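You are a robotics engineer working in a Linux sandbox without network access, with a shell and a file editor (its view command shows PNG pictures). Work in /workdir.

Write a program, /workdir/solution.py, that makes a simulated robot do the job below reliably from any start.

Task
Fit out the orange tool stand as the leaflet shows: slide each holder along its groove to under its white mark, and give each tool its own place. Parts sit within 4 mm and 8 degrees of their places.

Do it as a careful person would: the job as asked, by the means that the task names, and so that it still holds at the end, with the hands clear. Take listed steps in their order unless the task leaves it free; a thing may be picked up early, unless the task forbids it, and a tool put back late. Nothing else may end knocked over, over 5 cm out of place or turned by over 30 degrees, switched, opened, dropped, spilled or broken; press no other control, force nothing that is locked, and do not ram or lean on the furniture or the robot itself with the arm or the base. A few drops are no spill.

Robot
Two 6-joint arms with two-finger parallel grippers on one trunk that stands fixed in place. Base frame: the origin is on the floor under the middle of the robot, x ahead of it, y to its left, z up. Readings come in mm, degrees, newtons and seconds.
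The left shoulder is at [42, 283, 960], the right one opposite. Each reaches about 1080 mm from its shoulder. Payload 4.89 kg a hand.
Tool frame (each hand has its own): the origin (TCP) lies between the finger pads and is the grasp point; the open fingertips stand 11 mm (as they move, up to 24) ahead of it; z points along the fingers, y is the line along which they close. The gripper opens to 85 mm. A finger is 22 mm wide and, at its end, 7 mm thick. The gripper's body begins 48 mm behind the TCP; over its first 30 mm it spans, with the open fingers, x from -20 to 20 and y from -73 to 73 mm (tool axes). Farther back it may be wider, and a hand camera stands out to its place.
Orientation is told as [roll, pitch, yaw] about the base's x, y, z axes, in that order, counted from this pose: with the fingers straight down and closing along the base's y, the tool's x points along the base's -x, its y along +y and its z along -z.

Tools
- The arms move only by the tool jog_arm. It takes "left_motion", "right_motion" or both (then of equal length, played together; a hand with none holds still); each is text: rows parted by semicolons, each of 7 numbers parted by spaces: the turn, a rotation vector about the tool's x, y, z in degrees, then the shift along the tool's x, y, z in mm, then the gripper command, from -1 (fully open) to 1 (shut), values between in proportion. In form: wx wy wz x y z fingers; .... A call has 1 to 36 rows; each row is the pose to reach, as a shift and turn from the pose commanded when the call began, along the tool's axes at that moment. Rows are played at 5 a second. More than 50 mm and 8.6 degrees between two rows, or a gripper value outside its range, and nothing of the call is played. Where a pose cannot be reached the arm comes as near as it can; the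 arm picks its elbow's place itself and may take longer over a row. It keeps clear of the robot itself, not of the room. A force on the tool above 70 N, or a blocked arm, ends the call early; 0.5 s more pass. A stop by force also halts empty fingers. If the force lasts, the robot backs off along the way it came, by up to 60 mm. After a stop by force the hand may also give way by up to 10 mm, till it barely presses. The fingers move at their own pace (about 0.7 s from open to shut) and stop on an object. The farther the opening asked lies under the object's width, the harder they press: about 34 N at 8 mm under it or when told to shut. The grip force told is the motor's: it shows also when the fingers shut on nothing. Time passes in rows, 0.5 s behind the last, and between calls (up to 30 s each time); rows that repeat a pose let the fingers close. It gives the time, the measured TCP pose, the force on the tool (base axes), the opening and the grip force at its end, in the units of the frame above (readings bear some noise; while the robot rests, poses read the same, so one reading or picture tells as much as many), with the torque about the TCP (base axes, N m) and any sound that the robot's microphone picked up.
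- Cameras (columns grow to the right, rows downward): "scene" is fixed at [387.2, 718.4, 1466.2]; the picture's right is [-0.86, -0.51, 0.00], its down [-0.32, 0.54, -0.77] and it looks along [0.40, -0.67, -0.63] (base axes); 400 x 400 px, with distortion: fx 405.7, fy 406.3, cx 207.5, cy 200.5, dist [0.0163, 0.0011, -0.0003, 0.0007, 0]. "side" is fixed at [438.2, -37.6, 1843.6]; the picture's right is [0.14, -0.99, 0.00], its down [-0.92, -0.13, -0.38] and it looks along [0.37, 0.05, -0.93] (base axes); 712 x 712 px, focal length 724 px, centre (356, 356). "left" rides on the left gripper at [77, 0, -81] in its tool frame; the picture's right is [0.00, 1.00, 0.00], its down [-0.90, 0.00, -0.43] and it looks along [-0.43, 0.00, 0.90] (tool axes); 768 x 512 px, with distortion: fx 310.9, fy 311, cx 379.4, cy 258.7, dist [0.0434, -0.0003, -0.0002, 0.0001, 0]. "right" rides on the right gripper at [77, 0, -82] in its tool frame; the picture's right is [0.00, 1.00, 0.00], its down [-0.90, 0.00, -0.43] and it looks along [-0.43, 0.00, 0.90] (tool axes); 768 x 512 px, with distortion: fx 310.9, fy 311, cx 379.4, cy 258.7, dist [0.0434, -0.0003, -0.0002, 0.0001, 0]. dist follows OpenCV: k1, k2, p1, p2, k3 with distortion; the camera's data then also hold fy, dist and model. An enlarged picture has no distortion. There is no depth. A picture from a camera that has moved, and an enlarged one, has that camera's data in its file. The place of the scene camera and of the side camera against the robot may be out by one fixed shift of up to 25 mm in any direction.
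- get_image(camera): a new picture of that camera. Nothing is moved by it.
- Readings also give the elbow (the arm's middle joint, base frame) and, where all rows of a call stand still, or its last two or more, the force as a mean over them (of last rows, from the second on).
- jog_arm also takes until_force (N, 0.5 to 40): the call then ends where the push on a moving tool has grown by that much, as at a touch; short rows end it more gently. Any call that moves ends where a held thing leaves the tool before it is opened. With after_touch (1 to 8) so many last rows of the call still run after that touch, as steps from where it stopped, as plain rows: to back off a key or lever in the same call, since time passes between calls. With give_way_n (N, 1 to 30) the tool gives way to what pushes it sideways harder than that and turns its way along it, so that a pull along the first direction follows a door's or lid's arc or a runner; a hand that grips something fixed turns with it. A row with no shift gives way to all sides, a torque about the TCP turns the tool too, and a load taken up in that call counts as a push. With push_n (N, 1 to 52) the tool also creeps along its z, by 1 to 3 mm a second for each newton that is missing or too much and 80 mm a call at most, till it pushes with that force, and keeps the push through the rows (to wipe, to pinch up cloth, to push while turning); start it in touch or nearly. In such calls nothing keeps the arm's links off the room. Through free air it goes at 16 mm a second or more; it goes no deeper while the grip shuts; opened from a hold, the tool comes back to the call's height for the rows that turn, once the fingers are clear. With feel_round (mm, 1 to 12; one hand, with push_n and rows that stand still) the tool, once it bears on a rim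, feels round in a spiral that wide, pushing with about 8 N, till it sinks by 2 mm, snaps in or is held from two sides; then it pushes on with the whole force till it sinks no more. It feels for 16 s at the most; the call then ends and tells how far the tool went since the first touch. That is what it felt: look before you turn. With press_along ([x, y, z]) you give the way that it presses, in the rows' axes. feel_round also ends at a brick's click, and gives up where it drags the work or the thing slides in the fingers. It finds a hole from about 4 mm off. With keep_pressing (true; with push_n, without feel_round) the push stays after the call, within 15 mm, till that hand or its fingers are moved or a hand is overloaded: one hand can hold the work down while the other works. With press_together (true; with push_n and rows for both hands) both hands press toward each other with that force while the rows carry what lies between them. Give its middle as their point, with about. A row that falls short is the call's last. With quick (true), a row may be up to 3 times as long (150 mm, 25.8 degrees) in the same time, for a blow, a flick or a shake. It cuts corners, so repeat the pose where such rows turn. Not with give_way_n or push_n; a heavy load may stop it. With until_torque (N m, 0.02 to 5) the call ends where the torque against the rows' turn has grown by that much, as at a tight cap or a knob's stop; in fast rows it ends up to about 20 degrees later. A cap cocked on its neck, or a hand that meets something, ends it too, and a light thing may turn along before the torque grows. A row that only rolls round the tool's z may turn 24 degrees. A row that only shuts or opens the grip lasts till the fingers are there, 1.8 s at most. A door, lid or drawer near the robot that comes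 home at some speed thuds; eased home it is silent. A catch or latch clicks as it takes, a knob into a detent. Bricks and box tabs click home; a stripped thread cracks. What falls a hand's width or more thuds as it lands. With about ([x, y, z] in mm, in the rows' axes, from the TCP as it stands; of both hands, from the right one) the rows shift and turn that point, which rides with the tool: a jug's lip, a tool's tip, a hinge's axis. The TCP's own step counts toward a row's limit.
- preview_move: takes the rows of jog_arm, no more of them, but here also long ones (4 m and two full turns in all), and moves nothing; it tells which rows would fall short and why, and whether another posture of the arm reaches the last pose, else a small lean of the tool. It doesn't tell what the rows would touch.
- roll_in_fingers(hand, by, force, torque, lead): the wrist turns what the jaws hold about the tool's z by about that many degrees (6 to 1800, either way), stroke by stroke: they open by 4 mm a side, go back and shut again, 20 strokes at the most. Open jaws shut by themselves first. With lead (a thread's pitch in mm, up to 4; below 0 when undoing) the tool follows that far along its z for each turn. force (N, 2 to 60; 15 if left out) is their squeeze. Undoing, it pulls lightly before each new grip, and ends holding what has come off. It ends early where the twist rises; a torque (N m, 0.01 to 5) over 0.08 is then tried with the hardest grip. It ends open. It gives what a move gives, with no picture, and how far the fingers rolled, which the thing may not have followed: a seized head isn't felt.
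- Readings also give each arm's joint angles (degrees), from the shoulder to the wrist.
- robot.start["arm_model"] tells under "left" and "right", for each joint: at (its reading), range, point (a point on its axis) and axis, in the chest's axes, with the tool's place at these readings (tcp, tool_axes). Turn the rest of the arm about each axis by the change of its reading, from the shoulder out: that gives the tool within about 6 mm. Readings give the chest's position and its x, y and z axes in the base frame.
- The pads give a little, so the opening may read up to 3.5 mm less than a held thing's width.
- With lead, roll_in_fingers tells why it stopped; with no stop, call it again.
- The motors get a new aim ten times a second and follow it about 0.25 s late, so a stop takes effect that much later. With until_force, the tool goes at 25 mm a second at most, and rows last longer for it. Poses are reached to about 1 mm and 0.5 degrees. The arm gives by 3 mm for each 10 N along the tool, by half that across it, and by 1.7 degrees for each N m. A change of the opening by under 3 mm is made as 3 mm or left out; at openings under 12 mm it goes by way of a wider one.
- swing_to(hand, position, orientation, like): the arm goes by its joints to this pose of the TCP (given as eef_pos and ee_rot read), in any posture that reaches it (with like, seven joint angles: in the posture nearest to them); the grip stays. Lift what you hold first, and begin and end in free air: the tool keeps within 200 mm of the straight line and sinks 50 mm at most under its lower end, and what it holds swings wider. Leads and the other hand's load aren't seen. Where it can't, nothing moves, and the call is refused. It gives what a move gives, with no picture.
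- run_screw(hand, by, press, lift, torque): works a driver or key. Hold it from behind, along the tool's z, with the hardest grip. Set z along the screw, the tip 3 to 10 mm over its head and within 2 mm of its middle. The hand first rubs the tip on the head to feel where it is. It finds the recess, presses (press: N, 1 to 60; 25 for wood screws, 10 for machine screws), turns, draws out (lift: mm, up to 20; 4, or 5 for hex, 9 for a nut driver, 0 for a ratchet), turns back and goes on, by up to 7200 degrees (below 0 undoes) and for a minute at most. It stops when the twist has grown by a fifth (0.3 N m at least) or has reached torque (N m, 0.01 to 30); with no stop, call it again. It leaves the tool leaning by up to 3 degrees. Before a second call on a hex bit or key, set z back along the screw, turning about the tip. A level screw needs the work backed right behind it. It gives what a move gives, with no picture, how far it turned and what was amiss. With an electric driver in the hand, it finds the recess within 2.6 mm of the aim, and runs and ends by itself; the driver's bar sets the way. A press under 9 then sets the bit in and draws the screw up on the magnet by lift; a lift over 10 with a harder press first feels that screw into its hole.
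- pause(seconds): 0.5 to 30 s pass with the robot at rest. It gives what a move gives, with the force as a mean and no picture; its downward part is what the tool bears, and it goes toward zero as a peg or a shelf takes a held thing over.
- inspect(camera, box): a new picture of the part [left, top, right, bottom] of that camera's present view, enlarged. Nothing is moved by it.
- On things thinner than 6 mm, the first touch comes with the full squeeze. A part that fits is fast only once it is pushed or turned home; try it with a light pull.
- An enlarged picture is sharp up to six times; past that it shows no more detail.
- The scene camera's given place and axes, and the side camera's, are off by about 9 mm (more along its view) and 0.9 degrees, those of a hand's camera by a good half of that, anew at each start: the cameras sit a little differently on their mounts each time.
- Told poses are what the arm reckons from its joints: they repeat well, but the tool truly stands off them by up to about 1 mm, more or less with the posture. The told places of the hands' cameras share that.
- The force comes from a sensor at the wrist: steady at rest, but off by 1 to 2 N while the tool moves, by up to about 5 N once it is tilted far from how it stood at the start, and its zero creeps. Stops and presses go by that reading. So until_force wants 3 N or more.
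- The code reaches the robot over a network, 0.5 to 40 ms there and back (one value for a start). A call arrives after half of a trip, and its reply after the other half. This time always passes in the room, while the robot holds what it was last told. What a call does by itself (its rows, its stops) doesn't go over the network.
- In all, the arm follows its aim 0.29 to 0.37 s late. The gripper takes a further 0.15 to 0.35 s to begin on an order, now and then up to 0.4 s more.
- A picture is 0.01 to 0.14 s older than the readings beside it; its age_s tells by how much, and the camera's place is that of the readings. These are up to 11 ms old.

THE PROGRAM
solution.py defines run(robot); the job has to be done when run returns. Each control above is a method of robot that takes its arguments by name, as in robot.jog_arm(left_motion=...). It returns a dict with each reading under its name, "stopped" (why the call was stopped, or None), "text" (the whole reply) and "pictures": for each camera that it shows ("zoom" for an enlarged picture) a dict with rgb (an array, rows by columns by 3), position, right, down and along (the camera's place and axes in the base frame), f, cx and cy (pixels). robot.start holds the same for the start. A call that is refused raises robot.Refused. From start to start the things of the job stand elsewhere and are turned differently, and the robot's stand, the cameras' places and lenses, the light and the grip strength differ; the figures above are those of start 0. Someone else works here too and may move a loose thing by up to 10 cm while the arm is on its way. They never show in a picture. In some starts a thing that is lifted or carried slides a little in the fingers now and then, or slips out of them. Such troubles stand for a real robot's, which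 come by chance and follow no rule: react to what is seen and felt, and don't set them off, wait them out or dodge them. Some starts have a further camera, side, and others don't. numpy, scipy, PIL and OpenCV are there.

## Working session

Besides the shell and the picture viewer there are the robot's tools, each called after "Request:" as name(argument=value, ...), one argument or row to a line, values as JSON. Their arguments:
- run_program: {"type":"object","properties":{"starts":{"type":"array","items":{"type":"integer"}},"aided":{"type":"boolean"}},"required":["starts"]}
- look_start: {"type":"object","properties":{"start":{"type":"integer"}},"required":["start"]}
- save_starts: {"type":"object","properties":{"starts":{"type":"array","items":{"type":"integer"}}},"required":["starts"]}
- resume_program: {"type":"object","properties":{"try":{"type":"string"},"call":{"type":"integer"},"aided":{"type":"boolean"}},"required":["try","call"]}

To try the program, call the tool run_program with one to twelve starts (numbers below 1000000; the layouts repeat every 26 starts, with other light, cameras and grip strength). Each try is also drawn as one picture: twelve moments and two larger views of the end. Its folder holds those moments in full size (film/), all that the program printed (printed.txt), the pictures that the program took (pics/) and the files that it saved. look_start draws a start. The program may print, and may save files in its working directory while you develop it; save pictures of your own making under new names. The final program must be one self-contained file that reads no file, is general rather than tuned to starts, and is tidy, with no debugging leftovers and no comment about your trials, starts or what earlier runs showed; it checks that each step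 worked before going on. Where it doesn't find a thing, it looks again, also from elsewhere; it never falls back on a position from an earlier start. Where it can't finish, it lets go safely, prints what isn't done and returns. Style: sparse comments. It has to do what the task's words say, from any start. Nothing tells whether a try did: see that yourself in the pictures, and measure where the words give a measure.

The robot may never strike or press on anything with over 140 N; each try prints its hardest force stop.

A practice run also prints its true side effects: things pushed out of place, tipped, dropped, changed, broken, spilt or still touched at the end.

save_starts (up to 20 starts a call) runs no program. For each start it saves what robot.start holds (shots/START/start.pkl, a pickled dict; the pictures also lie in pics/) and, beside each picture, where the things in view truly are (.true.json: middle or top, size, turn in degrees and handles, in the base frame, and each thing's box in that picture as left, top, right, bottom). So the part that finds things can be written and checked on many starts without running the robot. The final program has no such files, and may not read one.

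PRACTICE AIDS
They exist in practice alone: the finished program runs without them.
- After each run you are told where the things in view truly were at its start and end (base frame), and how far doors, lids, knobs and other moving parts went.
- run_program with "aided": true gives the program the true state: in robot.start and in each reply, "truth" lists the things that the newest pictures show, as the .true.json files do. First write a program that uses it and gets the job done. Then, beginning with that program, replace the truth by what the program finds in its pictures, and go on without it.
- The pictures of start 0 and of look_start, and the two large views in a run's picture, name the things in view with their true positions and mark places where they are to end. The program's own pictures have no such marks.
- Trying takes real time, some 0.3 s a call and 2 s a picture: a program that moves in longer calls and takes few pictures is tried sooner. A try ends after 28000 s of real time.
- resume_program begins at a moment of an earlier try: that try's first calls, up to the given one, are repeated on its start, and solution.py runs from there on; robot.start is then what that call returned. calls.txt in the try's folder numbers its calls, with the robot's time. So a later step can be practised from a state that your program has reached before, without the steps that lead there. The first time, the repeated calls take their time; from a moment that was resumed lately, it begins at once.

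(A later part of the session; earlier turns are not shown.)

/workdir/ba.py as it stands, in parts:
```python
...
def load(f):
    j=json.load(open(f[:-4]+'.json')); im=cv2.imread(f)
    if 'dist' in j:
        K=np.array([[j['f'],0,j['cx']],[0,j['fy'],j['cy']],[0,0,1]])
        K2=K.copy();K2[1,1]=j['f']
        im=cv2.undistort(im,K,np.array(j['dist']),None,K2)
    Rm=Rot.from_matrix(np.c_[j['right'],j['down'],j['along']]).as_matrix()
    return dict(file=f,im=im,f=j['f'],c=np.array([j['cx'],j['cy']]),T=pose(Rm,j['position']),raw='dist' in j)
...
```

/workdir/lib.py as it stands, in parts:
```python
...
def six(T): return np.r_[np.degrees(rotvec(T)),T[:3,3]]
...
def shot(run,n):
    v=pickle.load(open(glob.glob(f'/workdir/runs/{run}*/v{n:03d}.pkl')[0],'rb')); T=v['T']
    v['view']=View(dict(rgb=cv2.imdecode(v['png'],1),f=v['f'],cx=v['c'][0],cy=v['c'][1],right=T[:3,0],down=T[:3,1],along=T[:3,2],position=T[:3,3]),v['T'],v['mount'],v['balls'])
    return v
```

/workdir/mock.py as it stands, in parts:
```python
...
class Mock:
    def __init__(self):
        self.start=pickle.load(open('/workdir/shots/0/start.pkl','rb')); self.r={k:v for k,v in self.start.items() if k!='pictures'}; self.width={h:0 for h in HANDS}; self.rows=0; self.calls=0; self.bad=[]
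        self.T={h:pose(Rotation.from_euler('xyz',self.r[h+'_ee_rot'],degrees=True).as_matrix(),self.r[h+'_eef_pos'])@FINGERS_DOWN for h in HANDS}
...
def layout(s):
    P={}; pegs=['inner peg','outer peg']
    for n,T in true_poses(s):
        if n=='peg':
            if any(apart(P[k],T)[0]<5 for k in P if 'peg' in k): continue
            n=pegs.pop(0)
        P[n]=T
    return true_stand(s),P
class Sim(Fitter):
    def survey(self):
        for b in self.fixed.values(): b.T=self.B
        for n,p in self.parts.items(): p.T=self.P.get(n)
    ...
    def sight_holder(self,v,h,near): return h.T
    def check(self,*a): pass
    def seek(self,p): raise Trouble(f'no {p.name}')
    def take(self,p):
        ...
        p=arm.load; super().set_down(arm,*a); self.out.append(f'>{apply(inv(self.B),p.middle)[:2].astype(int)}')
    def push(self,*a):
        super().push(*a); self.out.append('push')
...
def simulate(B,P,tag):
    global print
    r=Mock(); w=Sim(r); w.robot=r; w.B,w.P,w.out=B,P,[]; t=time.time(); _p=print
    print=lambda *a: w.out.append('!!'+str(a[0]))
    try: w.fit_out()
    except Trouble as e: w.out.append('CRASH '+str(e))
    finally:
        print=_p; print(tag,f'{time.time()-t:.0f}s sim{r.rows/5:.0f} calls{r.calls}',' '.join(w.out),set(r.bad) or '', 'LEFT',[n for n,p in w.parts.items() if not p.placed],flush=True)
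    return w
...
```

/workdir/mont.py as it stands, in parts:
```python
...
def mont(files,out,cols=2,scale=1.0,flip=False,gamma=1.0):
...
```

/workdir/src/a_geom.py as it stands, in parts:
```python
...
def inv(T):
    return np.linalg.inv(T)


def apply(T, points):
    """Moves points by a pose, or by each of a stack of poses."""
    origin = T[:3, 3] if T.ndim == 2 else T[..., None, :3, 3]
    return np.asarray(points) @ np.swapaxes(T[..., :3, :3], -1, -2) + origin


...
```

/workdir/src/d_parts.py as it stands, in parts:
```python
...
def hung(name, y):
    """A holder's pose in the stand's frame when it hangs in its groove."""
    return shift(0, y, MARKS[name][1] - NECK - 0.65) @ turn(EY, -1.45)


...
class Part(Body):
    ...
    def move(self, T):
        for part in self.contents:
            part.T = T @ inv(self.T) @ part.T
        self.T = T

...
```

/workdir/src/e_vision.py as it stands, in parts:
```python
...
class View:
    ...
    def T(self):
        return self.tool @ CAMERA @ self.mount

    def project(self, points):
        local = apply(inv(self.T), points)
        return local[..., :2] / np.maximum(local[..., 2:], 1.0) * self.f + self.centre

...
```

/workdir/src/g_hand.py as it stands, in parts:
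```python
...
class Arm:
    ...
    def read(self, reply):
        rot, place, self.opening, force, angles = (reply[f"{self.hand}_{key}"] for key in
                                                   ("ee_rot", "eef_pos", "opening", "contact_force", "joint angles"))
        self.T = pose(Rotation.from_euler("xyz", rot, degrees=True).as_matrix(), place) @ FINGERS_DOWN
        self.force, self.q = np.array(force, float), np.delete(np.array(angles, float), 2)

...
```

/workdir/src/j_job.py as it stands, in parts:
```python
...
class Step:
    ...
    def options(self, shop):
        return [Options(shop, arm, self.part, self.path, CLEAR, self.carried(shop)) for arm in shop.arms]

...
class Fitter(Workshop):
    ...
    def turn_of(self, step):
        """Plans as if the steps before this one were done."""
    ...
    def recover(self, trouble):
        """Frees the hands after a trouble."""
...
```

View /tmp/m.png

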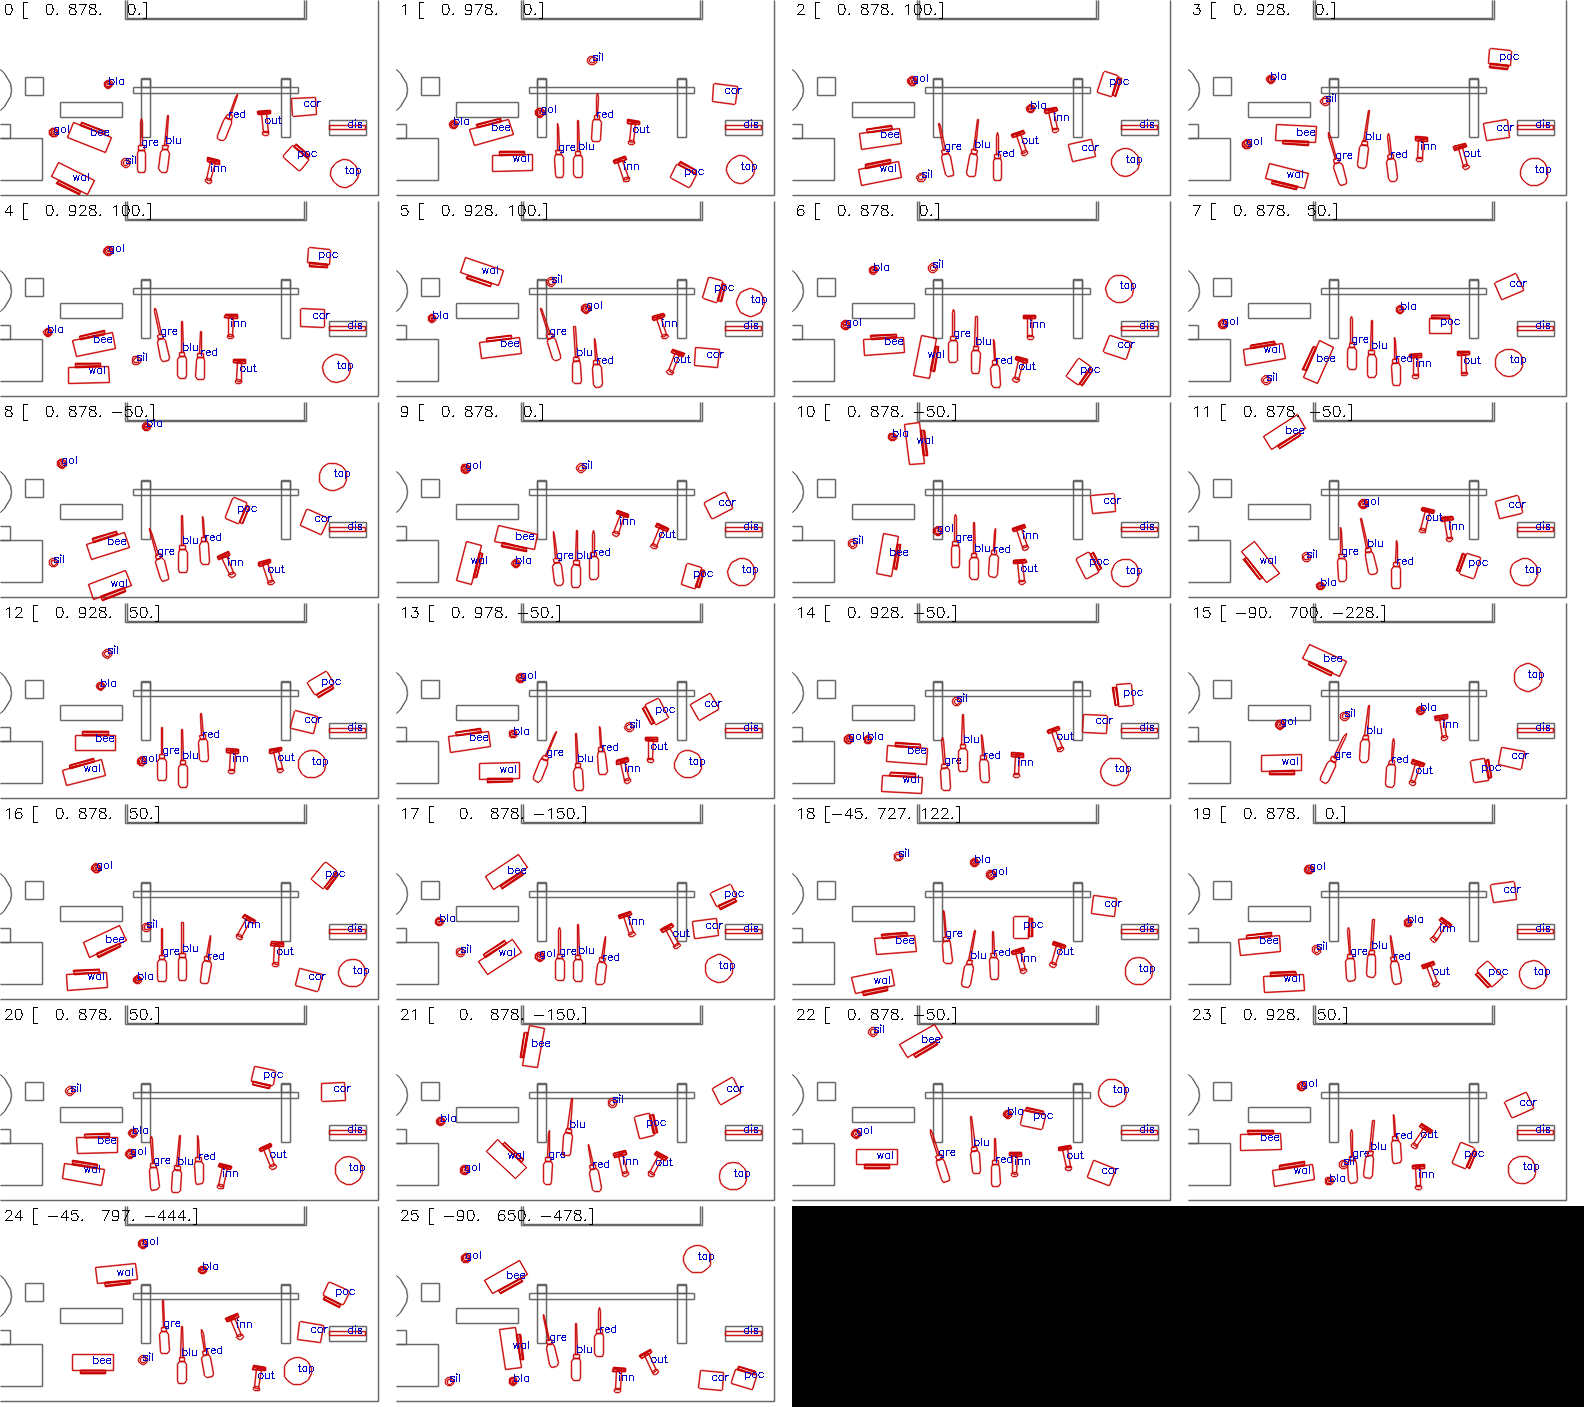

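```bash
cd /workdir && python3 - <<'E'
s=open('mock.py').read()
s=s.replace("""    def __init__(self):
        self.start=pickle.load(open('/workdir/shots/0/start.pkl','rb'))""","""    def __init__(self,s=0):
        self.start=pickle.load(open(f'/workdir/shots/{s}/start.pkl','rb'))""")
s=s.replace("r=Mock(); w","r=Mock(tag if isinstance(tag,int) else 0); w")
s=s.replace("""    def check(self,*a): pass
""","""    def check(self,step):
        if isinstance(step,Hang): step.part.move(self.board.T@hung(step.part.name,(inv(self.board.T)@step.part.T)[1,3]))
""")
s=s.replace("""print=lambda *a: w.out.append('!!'+str(a[0]))""","""print=lambda *a: w.out.append('!!'+str(a[0]).split('because')[-1]) if 'is not up' not in a[0] else None""")
s=s.replace("""    def push(self,*a):""","""    def recover(self,t): self.out.append('?'+str(t)[4:40]+'?'); super().recover(t)
    def push(self,*a):""")
open('mock.py','w').write(s)
E
cat > mall.sh <<'E'
#!/bin/bash
cd /workdir; printf '%s\n' "$@" | OMP_NUM_THREADS=1 xargs -P 2 -I{} sh -c 'timeout 900 python3 mock.py {} > /tmp/mock_{}.txt 2>&1'; for s in "$@"; do cut -c1-${W:-700} /tmp/mock_$s.txt; done
E
chmod +x mall.sh; ./mall.sh 1 5 6 7 8 9 10 11 12 13 14 15 16 17 18 19 20 21 22 23 24 25
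```

```text
Still running in the background as job /tmp/bash_jobs.1000/15fdf4a07b18 (pid 5549).
```

```bash
cat /tmp/bash_jobs.1000/15fdf4a07b18/stdout | sed 's/!!//g' | cut -c1-560
```

```text
1 106s sim1126 calls565 cork:r1 >[-165 -269] pocket:r3 cork:r2 walnut:l3 push gold:l2 black:l5 ?silver centre is out of reach? ?silver centre is out of reach? beech:l2 >[-204  389] beech:l1 >[-196  270] beech:l1 >[-173  358] beech:l1 >[-212  284] beech:l1 >[-202  320] beech:l1 >[-179  339] beech:l1 >[-180  364] beech:l1 >[-165  372] ?e is no way to take the beech rack t? beech:l1 >[-180  385] beech:l1 >[-198  314] beech:l1 >[-173  371] beech:l1 >[-200  286] beech:l1 >[-185  346] beech:r1 >[-206  349] beech:l1 >[-210  276] beech:l1 >[-196  338] ?e is no w
5 51s sim500 calls240 pocket:r1 >[-215 -385] pocket:r5 cork:r2 walnut:l2 >[-203  -37] walnut:l2 push gold:l3 >[-227 -301] gold:l2 black:l5 ?silver centre is out of reach? ?silver centre is out of reach? beech:l2 push blue:l2 green:l4 red:l3 inner:r6 outer:r5 tape:r4 disc:r3 push ?e is no way to take the silver centr? ?e is no way to take the silver centr?  there is no way to take the silver centre to its place.  LEFT ['silver centre']
6 31s sim480 calls237 tape:r1 >[-218 -393] pocket:r4 cork:r2 walnut:r1 >[-188 -185] walnut:l2 push gold:l2 black:l5 silver:l7 beech:l2 push blue:l2 green:l4 red:l3 inner:r5 outer:r4 tape:r2 disc:r2 push  LEFT []
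7 43s sim501 calls246 cork:r1 >[ 114 -391] pocket:r3 cork:r2 walnut:l2 push gold:l2 black:r3 >[-210 -394] black:l5 silver:l4 beech:l2 push blue:l3 green:l4 red:l3 inner:l4 outer:l4 tape:l2 disc:r3 push  LEFT []
8 45s sim545 calls263 pocket:l3 >[-210 -254] cork:r1 >[-206 -387] pocket:r3 cork:r2 walnut:l2 push gold:l2 black:l4 >[-175 -248] black:l5 silver:l4 beech:l2 push blue:l2 green:l3 inner:l2 >[-204  230] red:l4 inner:r4 outer:r4 tape:r2 disc:r2 push  LEFT []
9 35s sim454 calls219 cork:r1 >[-223  -35] pocket:r3 cork:r2 walnut:l3 push gold:l2 black:l5 ?silver centre is out of reach? ?silver centre is out of reach? beech:l4 push blue:l5 green:l3 red:l3 inner:r5 outer:r4 tape:r2 disc:r2 push ?e is no way to take the silver centr? ?e is no way to take the silver centr?  there is no way to take the silver centre to its place.  LEFT ['silver centre']
10 31s sim509 calls253 cork:r1 >[-220  235] pocket:r3 cork:r2 walnut:l3 >[-211 -178] walnut:l1 >[-209 -152] walnut:l2 push gold:l2 black:l5 silver:l4 beech:l2 push blue:l4 green:l3 red:l3 inner:r4 outer:r4 tape:r2 disc:r2 push  LEFT []
11 33s sim526 calls252 cork:r1 >[-185  -71] outer:r3 >[  26 -396] pocket:r4 cork:r2 walnut:l2 push gold:r9 black:r5 silver:r5 beech:l2 >[-198  358] beech:l2 push blue:l2 green:l3 red:l3 inner:r4 outer:r4 tape:r2 disc:r2 push  LEFT []
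12 24s sim480 calls241 pocket:r1 >[-202 -389] cork:r1 >[-220 -112] pocket:r3 cork:r2 walnut:l2 push gold:l2 black:l5 silver:l4 beech:l2 push blue:l2 green:l4 red:l4 inner:r5 outer:r5 tape:r2 disc:r3 push  LEFT []
13 114s sim1166 calls586 pocket:r3 >[-213 -355] cork:r1 >[  67 -395] pocket:r3 cork:r3 walnut:l3 push gold:l3 black:l5 silver:l4 beech:l1 >[-188  347] beech:l1 >[-211  336] beech:l1 >[-202  343] beech:l1 >[-194  383] beech:l1 >[-208  339] beech:l1 >[-194  350] beech:l1 >[-192  381] beech:l1 >[-192  337] ?e is no way to take the beech rack t? beech:l1 >[-211  340] beech:r1 >[-201  317] beech:l1 >[-188  351] beech:l1 >[-189  331] beech:l1 >[-194  350] beech:l1 >[-178  383] beech:l1 >[-202  387] beech:l1 >[-188  347] ?e is no way to take the beech rack t? i
14 22s sim439 calls224 cork:r1 >[-225 -172] pocket:r4 cork:r2 walnut:l2 push gold:l2 black:l5 silver:l7 beech:l2 push blue:l2 green:l3 red:l3 inner:r5 outer:r5 tape:r2 disc:r2 push  LEFT []
15 15s sim178 calls92 pocket:l6 cork:l2 ?e is no way to take the walnut rack ? ?e is no way to take the walnut rack ? ?e is no way to take the beech rack t? ?e is no way to take the beech rack t? inner:l4 outer:l4 tape:l2 disc:l2 push ?e is no way to take the walnut rack ? ?e is no way to take the walnut rack ? ?e is no way to take the beech rack t? ?e is no way to take the beech rack t?  there is no way to take the walnut rack to its place.  there is no way to take the beech rack to its place.  LEFT ['red tool', 'green tool', 'blue tool', 'gold centre',
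16 33s sim518 calls255 pocket:r0 >[-222  -71] inner:r2 >[ 110 -374] pocket:r3 cork:r2 walnut:l2 push gold:l2 black:l5 silver:l4 beech:l1 >[-202  285] beech:l2 push blue:l2 green:l4 red:l4 inner:r5 outer:r4 tape:r2 disc:r2 push  LEFT []
17 34s sim502 calls252 pocket:r1 >[-196  -73] pocket:r4 cork:r2 silver:l1 >[-215  -83] walnut:l2 push gold:l2 black:l5 silver:l4 beech:l1 >[-205  330] beech:l2 push blue:l3 green:l3 red:l3 inner:r5 outer:r13 tape:r2 disc:r2 push  LEFT []
18 117s sim1013 calls512 cork:r1 >[-214 -208] pocket:l5 cork:r2 ?e is no way to take the walnut rack ? ?e is no way to take the walnut rack ? beech:l1 >[-203  242] beech:l1 >[ 121 -377] beech:l1 >[ 124 -374] beech:l1 >[-204 -248] beech:r1 >[-197 -241] beech:r1 >[ 114 -378] beech:l1 >[ 110 -379] beech:l1 >[-184 -237] ?e is no way to take the beech rack t? beech:l1 >[ 113 -379] beech:l1 >[ 105 -379] beech:l1 >[-186 -258] beech:r1 >[-199 -223] beech:r1 >[-199 -250] beech:l1 >[-201 -260] beech:l1 >[-194 -248] beech:l1 >[-199 -240] ?e is no way to take the be
19 29s sim494 calls243 pocket:l0 >[-226 -177] cork:r1 >[ 105 -395] pocket:r4 cork:r2 walnut:l2 push gold:l2 black:l5 silver:l4 beech:l2 push blue:l2 green:l3 red:l3 inner:r5 outer:r4 tape:r2 disc:r2 push  LEFT []
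20 35s sim371 calls188 ?pocket is out of reach? ?pocket is out of reach? walnut:l2 push gold:l2 black:l5 silver:l4 beech:l2 push blue:l2 green:l4 red:l3 inner:l5 outer:l4 tape:l2 disc:r3 push ?pocket is out of reach? ?pocket is out of reach?  the pocket is out of reach.  LEFT ['pocket', 'cork block']
21 57s sim552 calls266 cork:r1 >[-214 -208] pocket:r3 cork:r2 walnut:l4 push ?silver centre is out of reach? inner:l2 >[-212  282] silver:r7 >[-192 -227] gold:r2 black:r5 silver:r4 beech:l7 >[103 420] beech:l2 push blue:l2 green:l4 red:l3 inner:r4 outer:r4 tape:r2 disc:r2 push  LEFT []
22 52s sim514 calls252 tape:r1 >[-218 -393] pocket:r4 cork:r2 walnut:l2 push gold:l3 black:r3 >[-222  257] black:r5 silver:l5 beech:l2 >[-192  384] beech:l2 push blue:l2 green:l3 red:l3 inner:r4 outer:r4 tape:r2 disc:r2 push  LEFT []
23 39s sim494 calls245 cork:r1 >[-217 -227] pocket:r4 cork:r2 walnut:l2 push gold:l2 black:l5 silver:l5 beech:l2 push blue:l4 >[-217  373] blue:l2 green:l4 red:l4 inner:r5 outer:r5 tape:r2 disc:r3 push  LEFT []
24 123s sim1015 calls515 pocket:r5 cork:r3 ?e is no way to take the walnut rack ? ?e is no way to take the walnut rack ? beech:r1 >[-185  364] beech:r1 >[-191  327] beech:r1 >[-195  363] beech:r1 >[-206  375] beech:l1 >[-190  394] beech:l1 >[-209  371] beech:l1 >[-209  286] beech:r1 >[-210  356] ?e is no way to take the beech rack t? beech:r1 >[-189  323] beech:r1 >[-202  330] beech:r1 >[-195  332] beech:r1 >[-210  362] beech:r1 >[-195  319] beech:r1 >[-188  352] beech:r1 >[-209  367] beech:r1 >[-189  367] ?e is no way to take the beech rack t? inner:r4 
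25 96s sim981 calls511 cork:l1 >[-222 -223] pocket:l3 cork:l2 ?e is no way to take the walnut rack ? ?e is no way to take the walnut rack ? beech:r5 >[-198 -232] beech:r1 >[-190 -225] beech:l1 >[-209 -317] beech:l1 >[-212 -322] beech:r1 >[-203 -339] beech:l1 >[-212 -356] beech:l1 >[-202 -292] beech:l1 >[-206 -302] ?e is no way to take the beech rack t? beech:l1 >[-211 -254] beech:r1 >[-196 -267] beech:l1 >[-211 -315] beech:l1 >[-211 -368] beech:l1 >[-212 -329] beech:l1 >[-211 -348] beech:l1 >[-210 -260] beech:l1 >[-199 -289] ?e is no way to take the beec
```

```bash
cd /workdir && cat > t18.py <<'E'
exec(open('/workdir/mock.py').read().split("if __name__")[0])
def setup(s):
    B,P=layout(s); r=Mock(s); w=Sim(r); w.robot=r; w.B,w.P,w.out=B,P,[]; w.survey(); return w
def kinds(T):
    return np.array([f"{'xyz'[np.argmax(np.abs(t[:3,1]))]}" for t in T])
if __name__=='__main__':
  for s in map(int,sys.argv[1:]):
    w=setup(s); print('==',s,six(w.B)[2:5])
    for step in w.steps:
        with w.turn_of(step):
            o=step.options(w); T,width,own=step.part.model.grasps; K=kinds(T); out=[]
            for arm,p in zip(w.arms,o):
                ik=(~np.isnan(p.rating.q).any(axis=(0,2))).reshape(-1,p.count).any(axis=1)
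                out.append(arm.hand[0]+': '+' '.join(f"{k}:{ik[K==k].sum()}/{(p.cost[K==k]<np.inf).sum()}({(p.cost+own)[K==k].min():.0f})" for k in sorted(set(K))))
            print('  ',step.part.name.ljust(14),' | '.join(x.ljust(48) for x in out))
E
OMP_NUM_THREADS=1 python3 t18.py 1 15 18 24 25
```

```text
== 1 [  0. 978.   0.]
   pocket         l: x:0/0(inf) y:0/0(inf)                         | r: x:20/0(inf) y:35/3(12)                       
   cork block     l: x:0/0(inf) y:52/18(2) z:0/0(inf)              | r: x:128/0(inf) y:172/24(1) z:43/0(inf)         
   walnut rack    l: x:50/18(2) y:4/0(inf) z:130/0(inf)            | r: x:0/0(inf) y:0/0(inf) z:0/0(inf)             
   gold centre    l: y:81/40(2)                                    | r: y:83/40(2)                                   
   black centre   l: y:95/16(5)                                    | r: y:74/2(8)                                    
   silver centre  l: y:91/8(4)                                     | r: y:62/0(inf)                                  
   beech rack     l: x:0/0(inf) y:14/0(inf) z:136/123(2)           | r: x:0/0(inf) y:0/0(inf) z:0/0(inf)             
   blue tool      l: x:120/75(1)                                   | r: x:40/34(1)                                   
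   green tool     l: x:142/16(3)                                   | r: x:30/0(inf)                                  
   red tool       l: x:150/16(3)                                   | r: x:20/0(inf)                                  
   inner peg      l: y:0/0(inf) z:0/0(inf)                         | r: y:46/17(2) z:36/36(2)                        
   outer peg      l: y:0/0(inf) z:0/0(inf)                         | r: y:56/22(2) z:36/33(2)                        
   tape           l: y:20/12(3)                                    | r: y:60/38(2)                                   
   disc           l: z:304/0(inf)                                  | r: z:342/32(4)                                  
== 15 [ -90.  700. -228.]
   pocket         l: x:94/0(inf) y:75/3(6)                         | r: x:95/0(inf) y:182/0(inf)                     
   cork block     l: x:215/0(inf) y:212/29(1) z:60/0(inf)          | r: x:175/0(inf) y:212/22(1) z:56/0(inf)         
   walnut rack    l: x:0/0(inf) y:0/0(inf) z:0/0(inf)              | r: x:65/0(inf) y:8/0(inf) z:50/0(inf)           
   gold centre    l: y:125/47(2)                                   | r: y:175/42(2)                                  
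   black centre   l: y:118/2(7)                                    | r: y:151/4(5)                                   
   silver centre  l: y:92/0(inf)                                   | r: y:117/4(6)                                   
   beech rack     l: x:0/0(inf) y:0/0(inf) z:0/0(inf)              | r: x:61/0(inf) y:0/0(inf) z:54/0(inf)           
   blue tool      l: x:110/75(1)                                   | r: x:135/76(1)                                  
   green tool     l: x:70/0(inf)                                   | r: x:149/3(3)                                   
   red tool       l: x:64/0(inf)                                   | r: x:153/1(3)                                   
   inner peg      l: y:118/53(2) z:54/20(2)                        | r: y:347/46(2) z:4/4(2)                         
   outer peg      l: y:138/53(2) z:64/20(2)                        | r: y:351/52(2) z:70/11(2)                       
   tape           l: y:60/38(2)                                    | r: y:60/42(2)                                   
   disc           l: z:342/130(2)                                  | r: z:342/130(2)                                 
== 18 [-45.   727.27 121.92]
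   pocket         l: x:118/0(inf) y:83/3(12)                       | r: x:77/0(inf) y:104/0(inf)                     
   cork block     l: x:215/0(inf) y:192/29(1) z:35/0(inf)          | r: x:189/0(inf) y:212/23(1) z:60/0(inf)         
   walnut rack    l: x:138/0(inf) y:16/0(inf) z:116/0(inf)         | r: x:15/0(inf) y:0/0(inf) z:0/0(inf)            
   gold centre    l: y:161/47(2)                                   | r: y:133/45(2)                                  
   black centre   l: y:151/16(5)                                   | r: y:124/0(inf)                                 
   silver centre  l: y:125/8(4)                                    | r: y:97/0(inf)                                  
   beech rack     l: x:120/0(inf) y:38/0(inf) z:118/83(3)          | r: x:14/0(inf) y:0/0(inf) z:0/0(inf)            
   blue tool      l: x:140/94(1)                                   | r: x:101/26(3)                                  
   green tool     l: x:146/8(3)                                    | r: x:70/0(inf)                                  
   red tool       l: x:160/8(3)                                    | r: x:38/0(inf)                                  
   inner peg      l: y:158/52(2) z:52/6(2)                         | r: y:150/50(2) z:26/0(inf)                      
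   outer peg      l: y:184/52(2) z:62/6(2)                         | r: y:177/50(2) z:26/0(inf)                      
   tape           l: y:55/38(2)                                    | r: y:60/30(2)                                   
   disc           l: z:342/130(2)                                  | r: z:342/125(2)                                 
== 24 [ -45.    797.27 -444.08]
   pocket         l: x:0/0(inf) y:0/0(inf)                         | r: x:130/0(inf) y:88/3(5)                       
   cork block     l: x:0/0(inf) y:0/0(inf) z:0/0(inf)              | r: x:195/0(inf) y:192/29(1) z:50/0(inf)         
   walnut rack    l: x:0/0(inf) y:0/0(inf) z:0/0(inf)              | r: x:122/0(inf) y:4/0(inf) z:106/0(inf)         
   gold centre    l: y:0/0(inf)                                    | r: y:151/47(2)                                  
   black centre   l: y:0/0(inf)                                    | r: y:135/13(5)                                  
   silver centre  l: y:1/0(inf)                                    | r: y:107/8(4)                                   
   beech rack     l: x:0/0(inf) y:0/0(inf) z:0/0(inf)              | r: x:110/0(inf) y:22/0(inf) z:108/65(3)         
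   blue tool      l: x:0/0(inf)                                    | r: x:140/94(1)                                  
   green tool     l: x:0/0(inf)                                    | r: x:160/8(3)                                   
   red tool       l: x:0/0(inf)                                    | r: x:170/6(3)                                   
   inner peg      l: y:0/0(inf) z:0/0(inf)                         | r: y:150/51(2) z:8/0(inf)                       
   outer peg      l: y:0/0(inf) z:0/0(inf)                         | r: y:223/51(2) z:32/0(inf)                      
   tape           l: y:0/0(inf)                                    | r: y:55/36(2)                                   
   disc           l: z:0/0(inf)                                    | r: z:342/130(2)                                 
== 25 [ -90.  650. -478.]
   pocket         l: x:0/0(inf) y:45/3(3)                          | r: x:166/0(inf) y:200/0(inf)                    
   cork block     l: x:20/0(inf) y:159/29(1) z:31/0(inf)           | r: x:215/0(inf) y:212/23(1) z:60/0(inf)         
   walnut rack    l: x:0/0(inf) y:0/0(inf) z:0/0(inf)              | r: x:91/0(inf) y:36/0(inf) z:88/0(inf)          
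   gold centre    l: y:58/30(2)                                    | r: y:185/46(2)                                  
   black centre   l: y:45/0(inf)                                   | r: y:187/14(5)                                  
   silver centre  l: y:9/0(inf)                                    | r: y:167/8(4)                                   
   beech rack     l: x:0/0(inf) y:0/0(inf) z:0/0(inf)              | r: x:82/0(inf) y:52/0(inf) z:90/10(6)           
   blue tool      l: x:0/0(inf)                                    | r: x:173/94(1)                                  
   green tool     l: x:0/0(inf)                                    | r: x:140/4(3)                                   
   red tool       l: x:0/0(inf)                                    | r: x:166/4(3)                                   
   inner peg      l: y:56/23(2) z:34/8(2)                          | r: y:324/40(2) z:68/12(2)                       
   outer peg      l: y:82/33(2) z:42/10(2)                         | r: y:324/40(2) z:68/9(2)                        
   tape           l: y:60/37(2)                                    | r: y:60/38(2)                                   
   disc           l: z:236/0(inf)                                  | r: z:342/130(2)                                 
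```

```bash
cd /workdir && python3 - <<'E'
exec(open('/workdir/lib.py').read())
ims=[]
for s in (15,18,24):
    st=pickle.load(open(f'shots/{s}/start.pkl','rb'))
    for n in ('scene','side','right'):
        im=st['pictures'][n]['rgb'][...,::-1]; im=(255*(im/255.)**0.7).astype(np.uint8)
        ims.append(cv2.resize(im,(450*im.shape[1]//im.shape[0] if n!='right' else 600,450 if n!='right' else 400)))
mont(ims,'/tmp/m.png',3)
E
```

```text
(no output)
```

View /tmp/m.png

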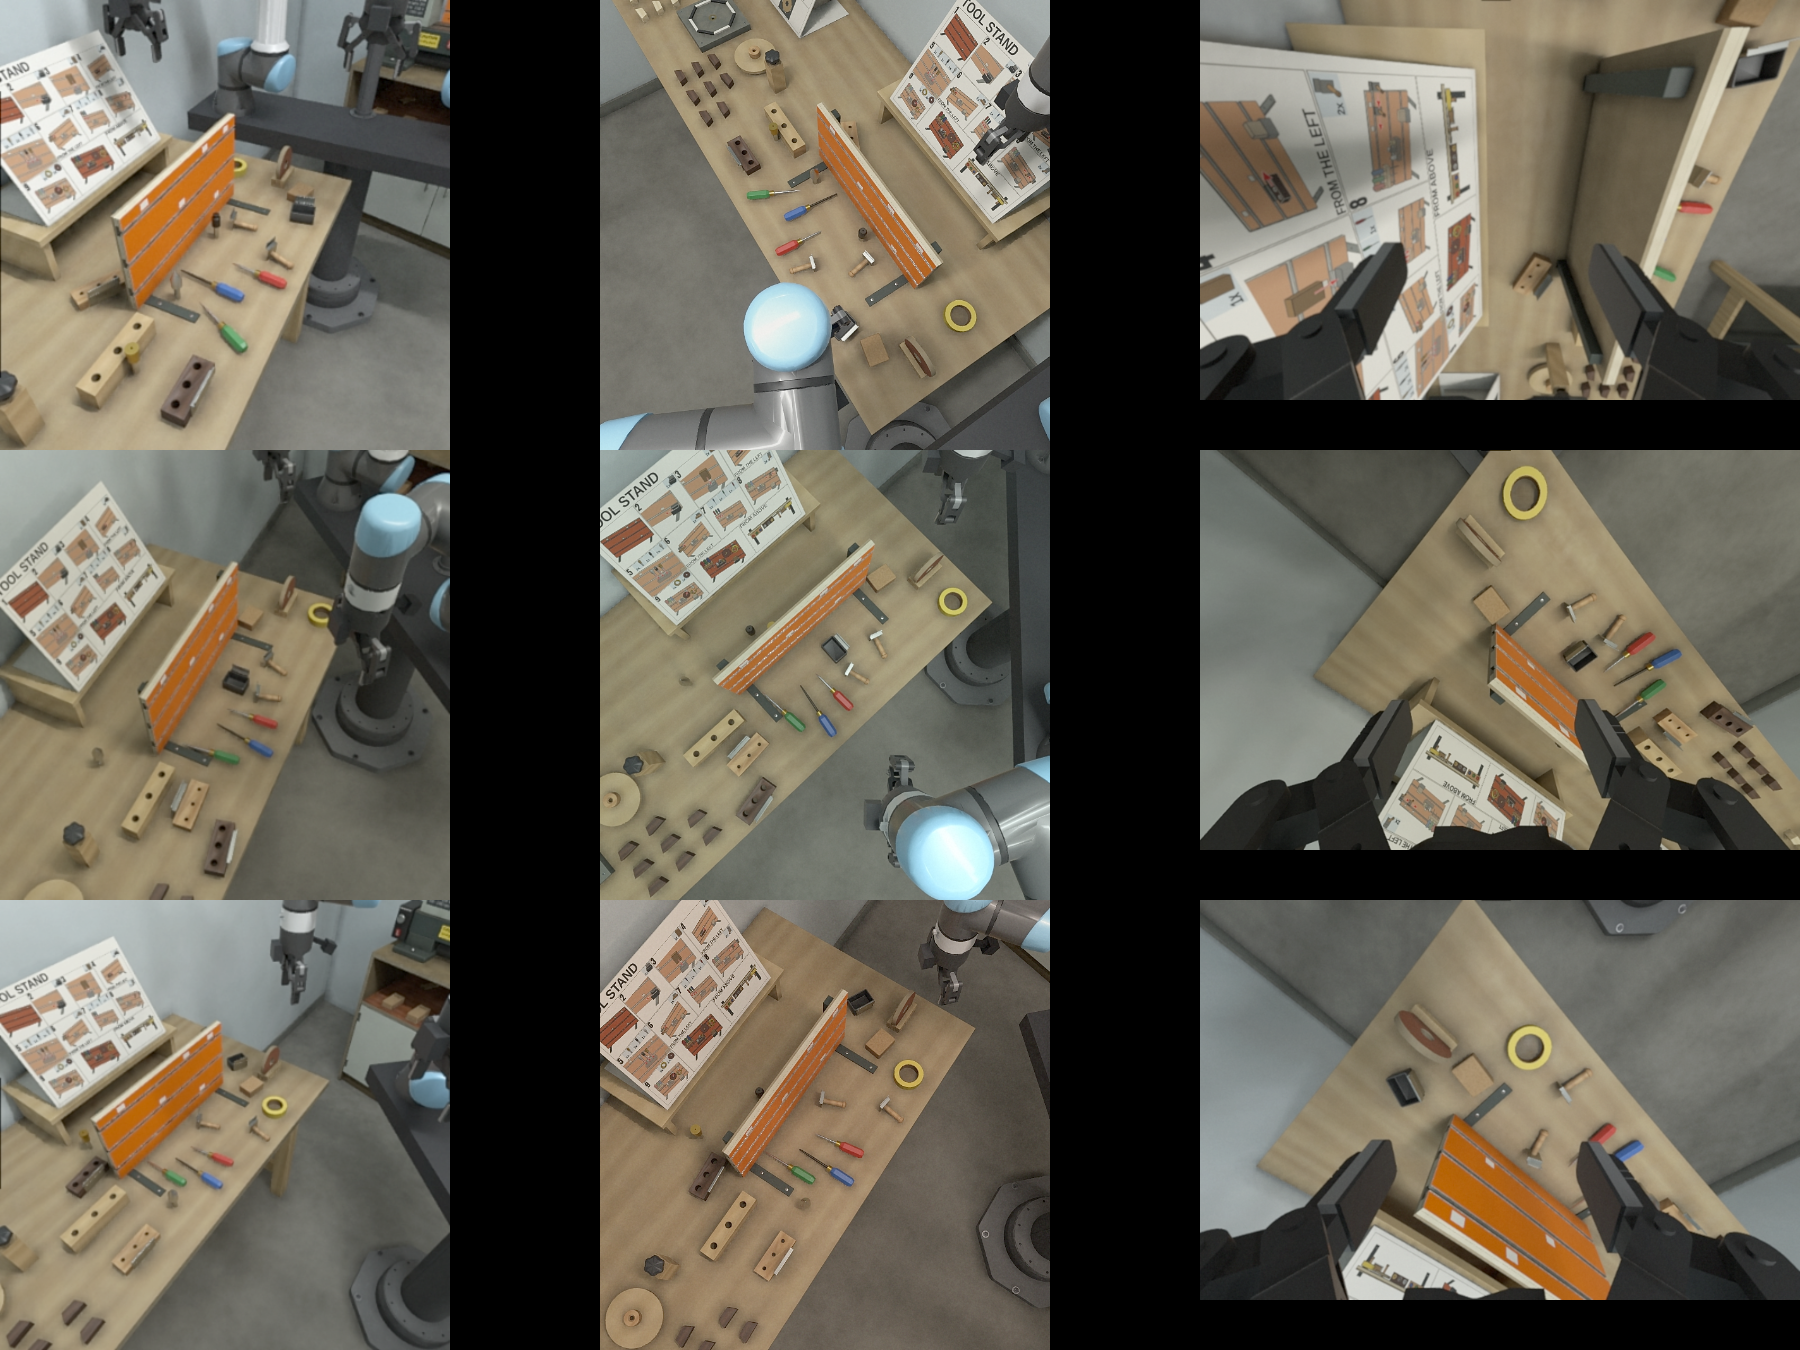

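```bash
cd /workdir && python3 - <<'E'
exec(open('/workdir/lib.py').read())
ims=[]
for run,k in (('017_start5',2),('017_start5',11),('018_start25',12),('018_start25',14),('018_start25',15),('018_start25',2)):
    v=shot(run,k); B=shot(run,16)['board']; view=v['view']; im=(255*(view.rgb[...,::-1]/255.)**0.6).astype(np.uint8).copy()
    def line(a,b,c):
        P=apply(B,np.linspace(a,b,200)); P=P[(P-view.T[:3,3])@view.T[:3,2]>50]
        for p in view.project(P):
            if np.abs(p).max()<3000: cv2.circle(im,(int(p[0]),int(p[1])),1,c,-1)
    for x,c in ((411,(0,255,0)),(460,(0,0,255)),(510,(255,0,0))): line((x,-2000,-740),(x,2000,-740),c)
    line((411,-451,0),(411,1400,0),(0,255,255)); line((411,-451,0),(-282,-451,0),(0,255,255))
    for y in (-245,245): line((208,y,110),(460,y,110),(255,0,255))
    ims.append(im[::-1,::-1])
mont(ims,'/tmp/m.png',3,0.8)
E
```

```text
(no output)
```

View /tmp/m.png

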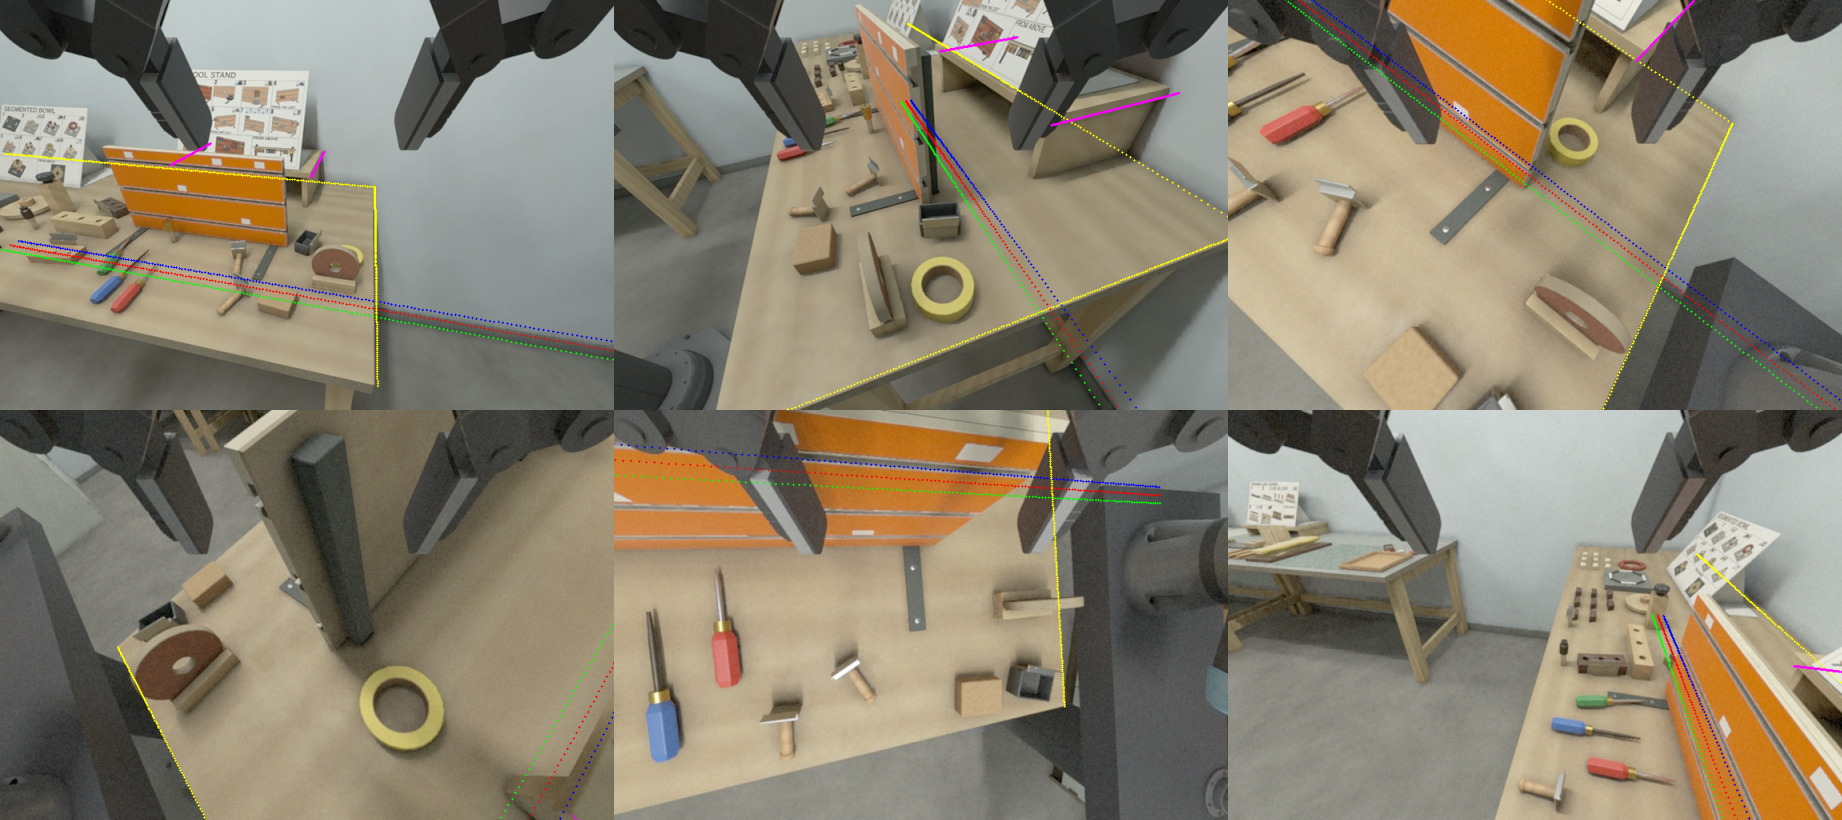

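```bash
cd /workdir; ls; wc -l src/*.py; cat build.py; cat ed.py; cat mall.sh
```

```text
ba.py
build.py
dev.py
dev_ins.py
dev_log.py
dev_short.py
dev_survey.py
dev_x.py
ed.py
lg.sh
lib.py
mall.sh
meas.py
mock.py
mont.py
pics
runs
shots
solution.py
src
src_bak_013
src_bak_015
src_bak_015ok
start0
t1.py
t10.py
t11.py
t12.py
t13.py
t14.py
t15.py
t16.py
t17.py
t18.py
t2.py
t3.py
t4.py
t5.py
t6.py
t7.py
t8.py
t9.py
tr.py
v.py
  223 src/a_geom.py
   45 src/b_stand.py
  139 src/c_arm.py
  210 src/d_parts.py
  201 src/e_vision.py
  115 src/f_search.py
  180 src/g_hand.py
  260 src/h_shop.py
  136 src/i_plan.py
  446 src/j_job.py
 1955 total
import glob,sys
src=''.join(open(f).read() for f in sorted(glob.glob('/workdir/src/[a-k]_*.py')))
for extra in sys.argv[1:]: src+='\n\n'+open(extra).read()
open('/workdir/solution.py','w').write(src)
print(len(src.splitlines()),'lines')
def sub(f,a,b):
    f='/workdir/src/'+f; s=open(f).read(); assert s.count(a)==1,(f,s.count(a),a[:80]); open(f,'w').write(s.replace(a,b))
def between(f,a,b,new):
    f='/workdir/src/'+f; s=open(f).read(); assert s.count(a)==1,(f,s.count(a),a); i=s.index(a); j=s.index(b,i+1) if b else len(s); open(f,'w').write(s[:i]+new+s[j:])
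#!/bin/bash
cd /workdir; printf '%s\n' "$@" | OMP_NUM_THREADS=1 xargs -P 2 -I{} sh -c 'timeout 900 python3 mock.py {} > /tmp/mock_{}.txt 2>&1'; for s in "$@"; do cut -c1-${W:-700} /tmp/mock_$s.txt; done
```

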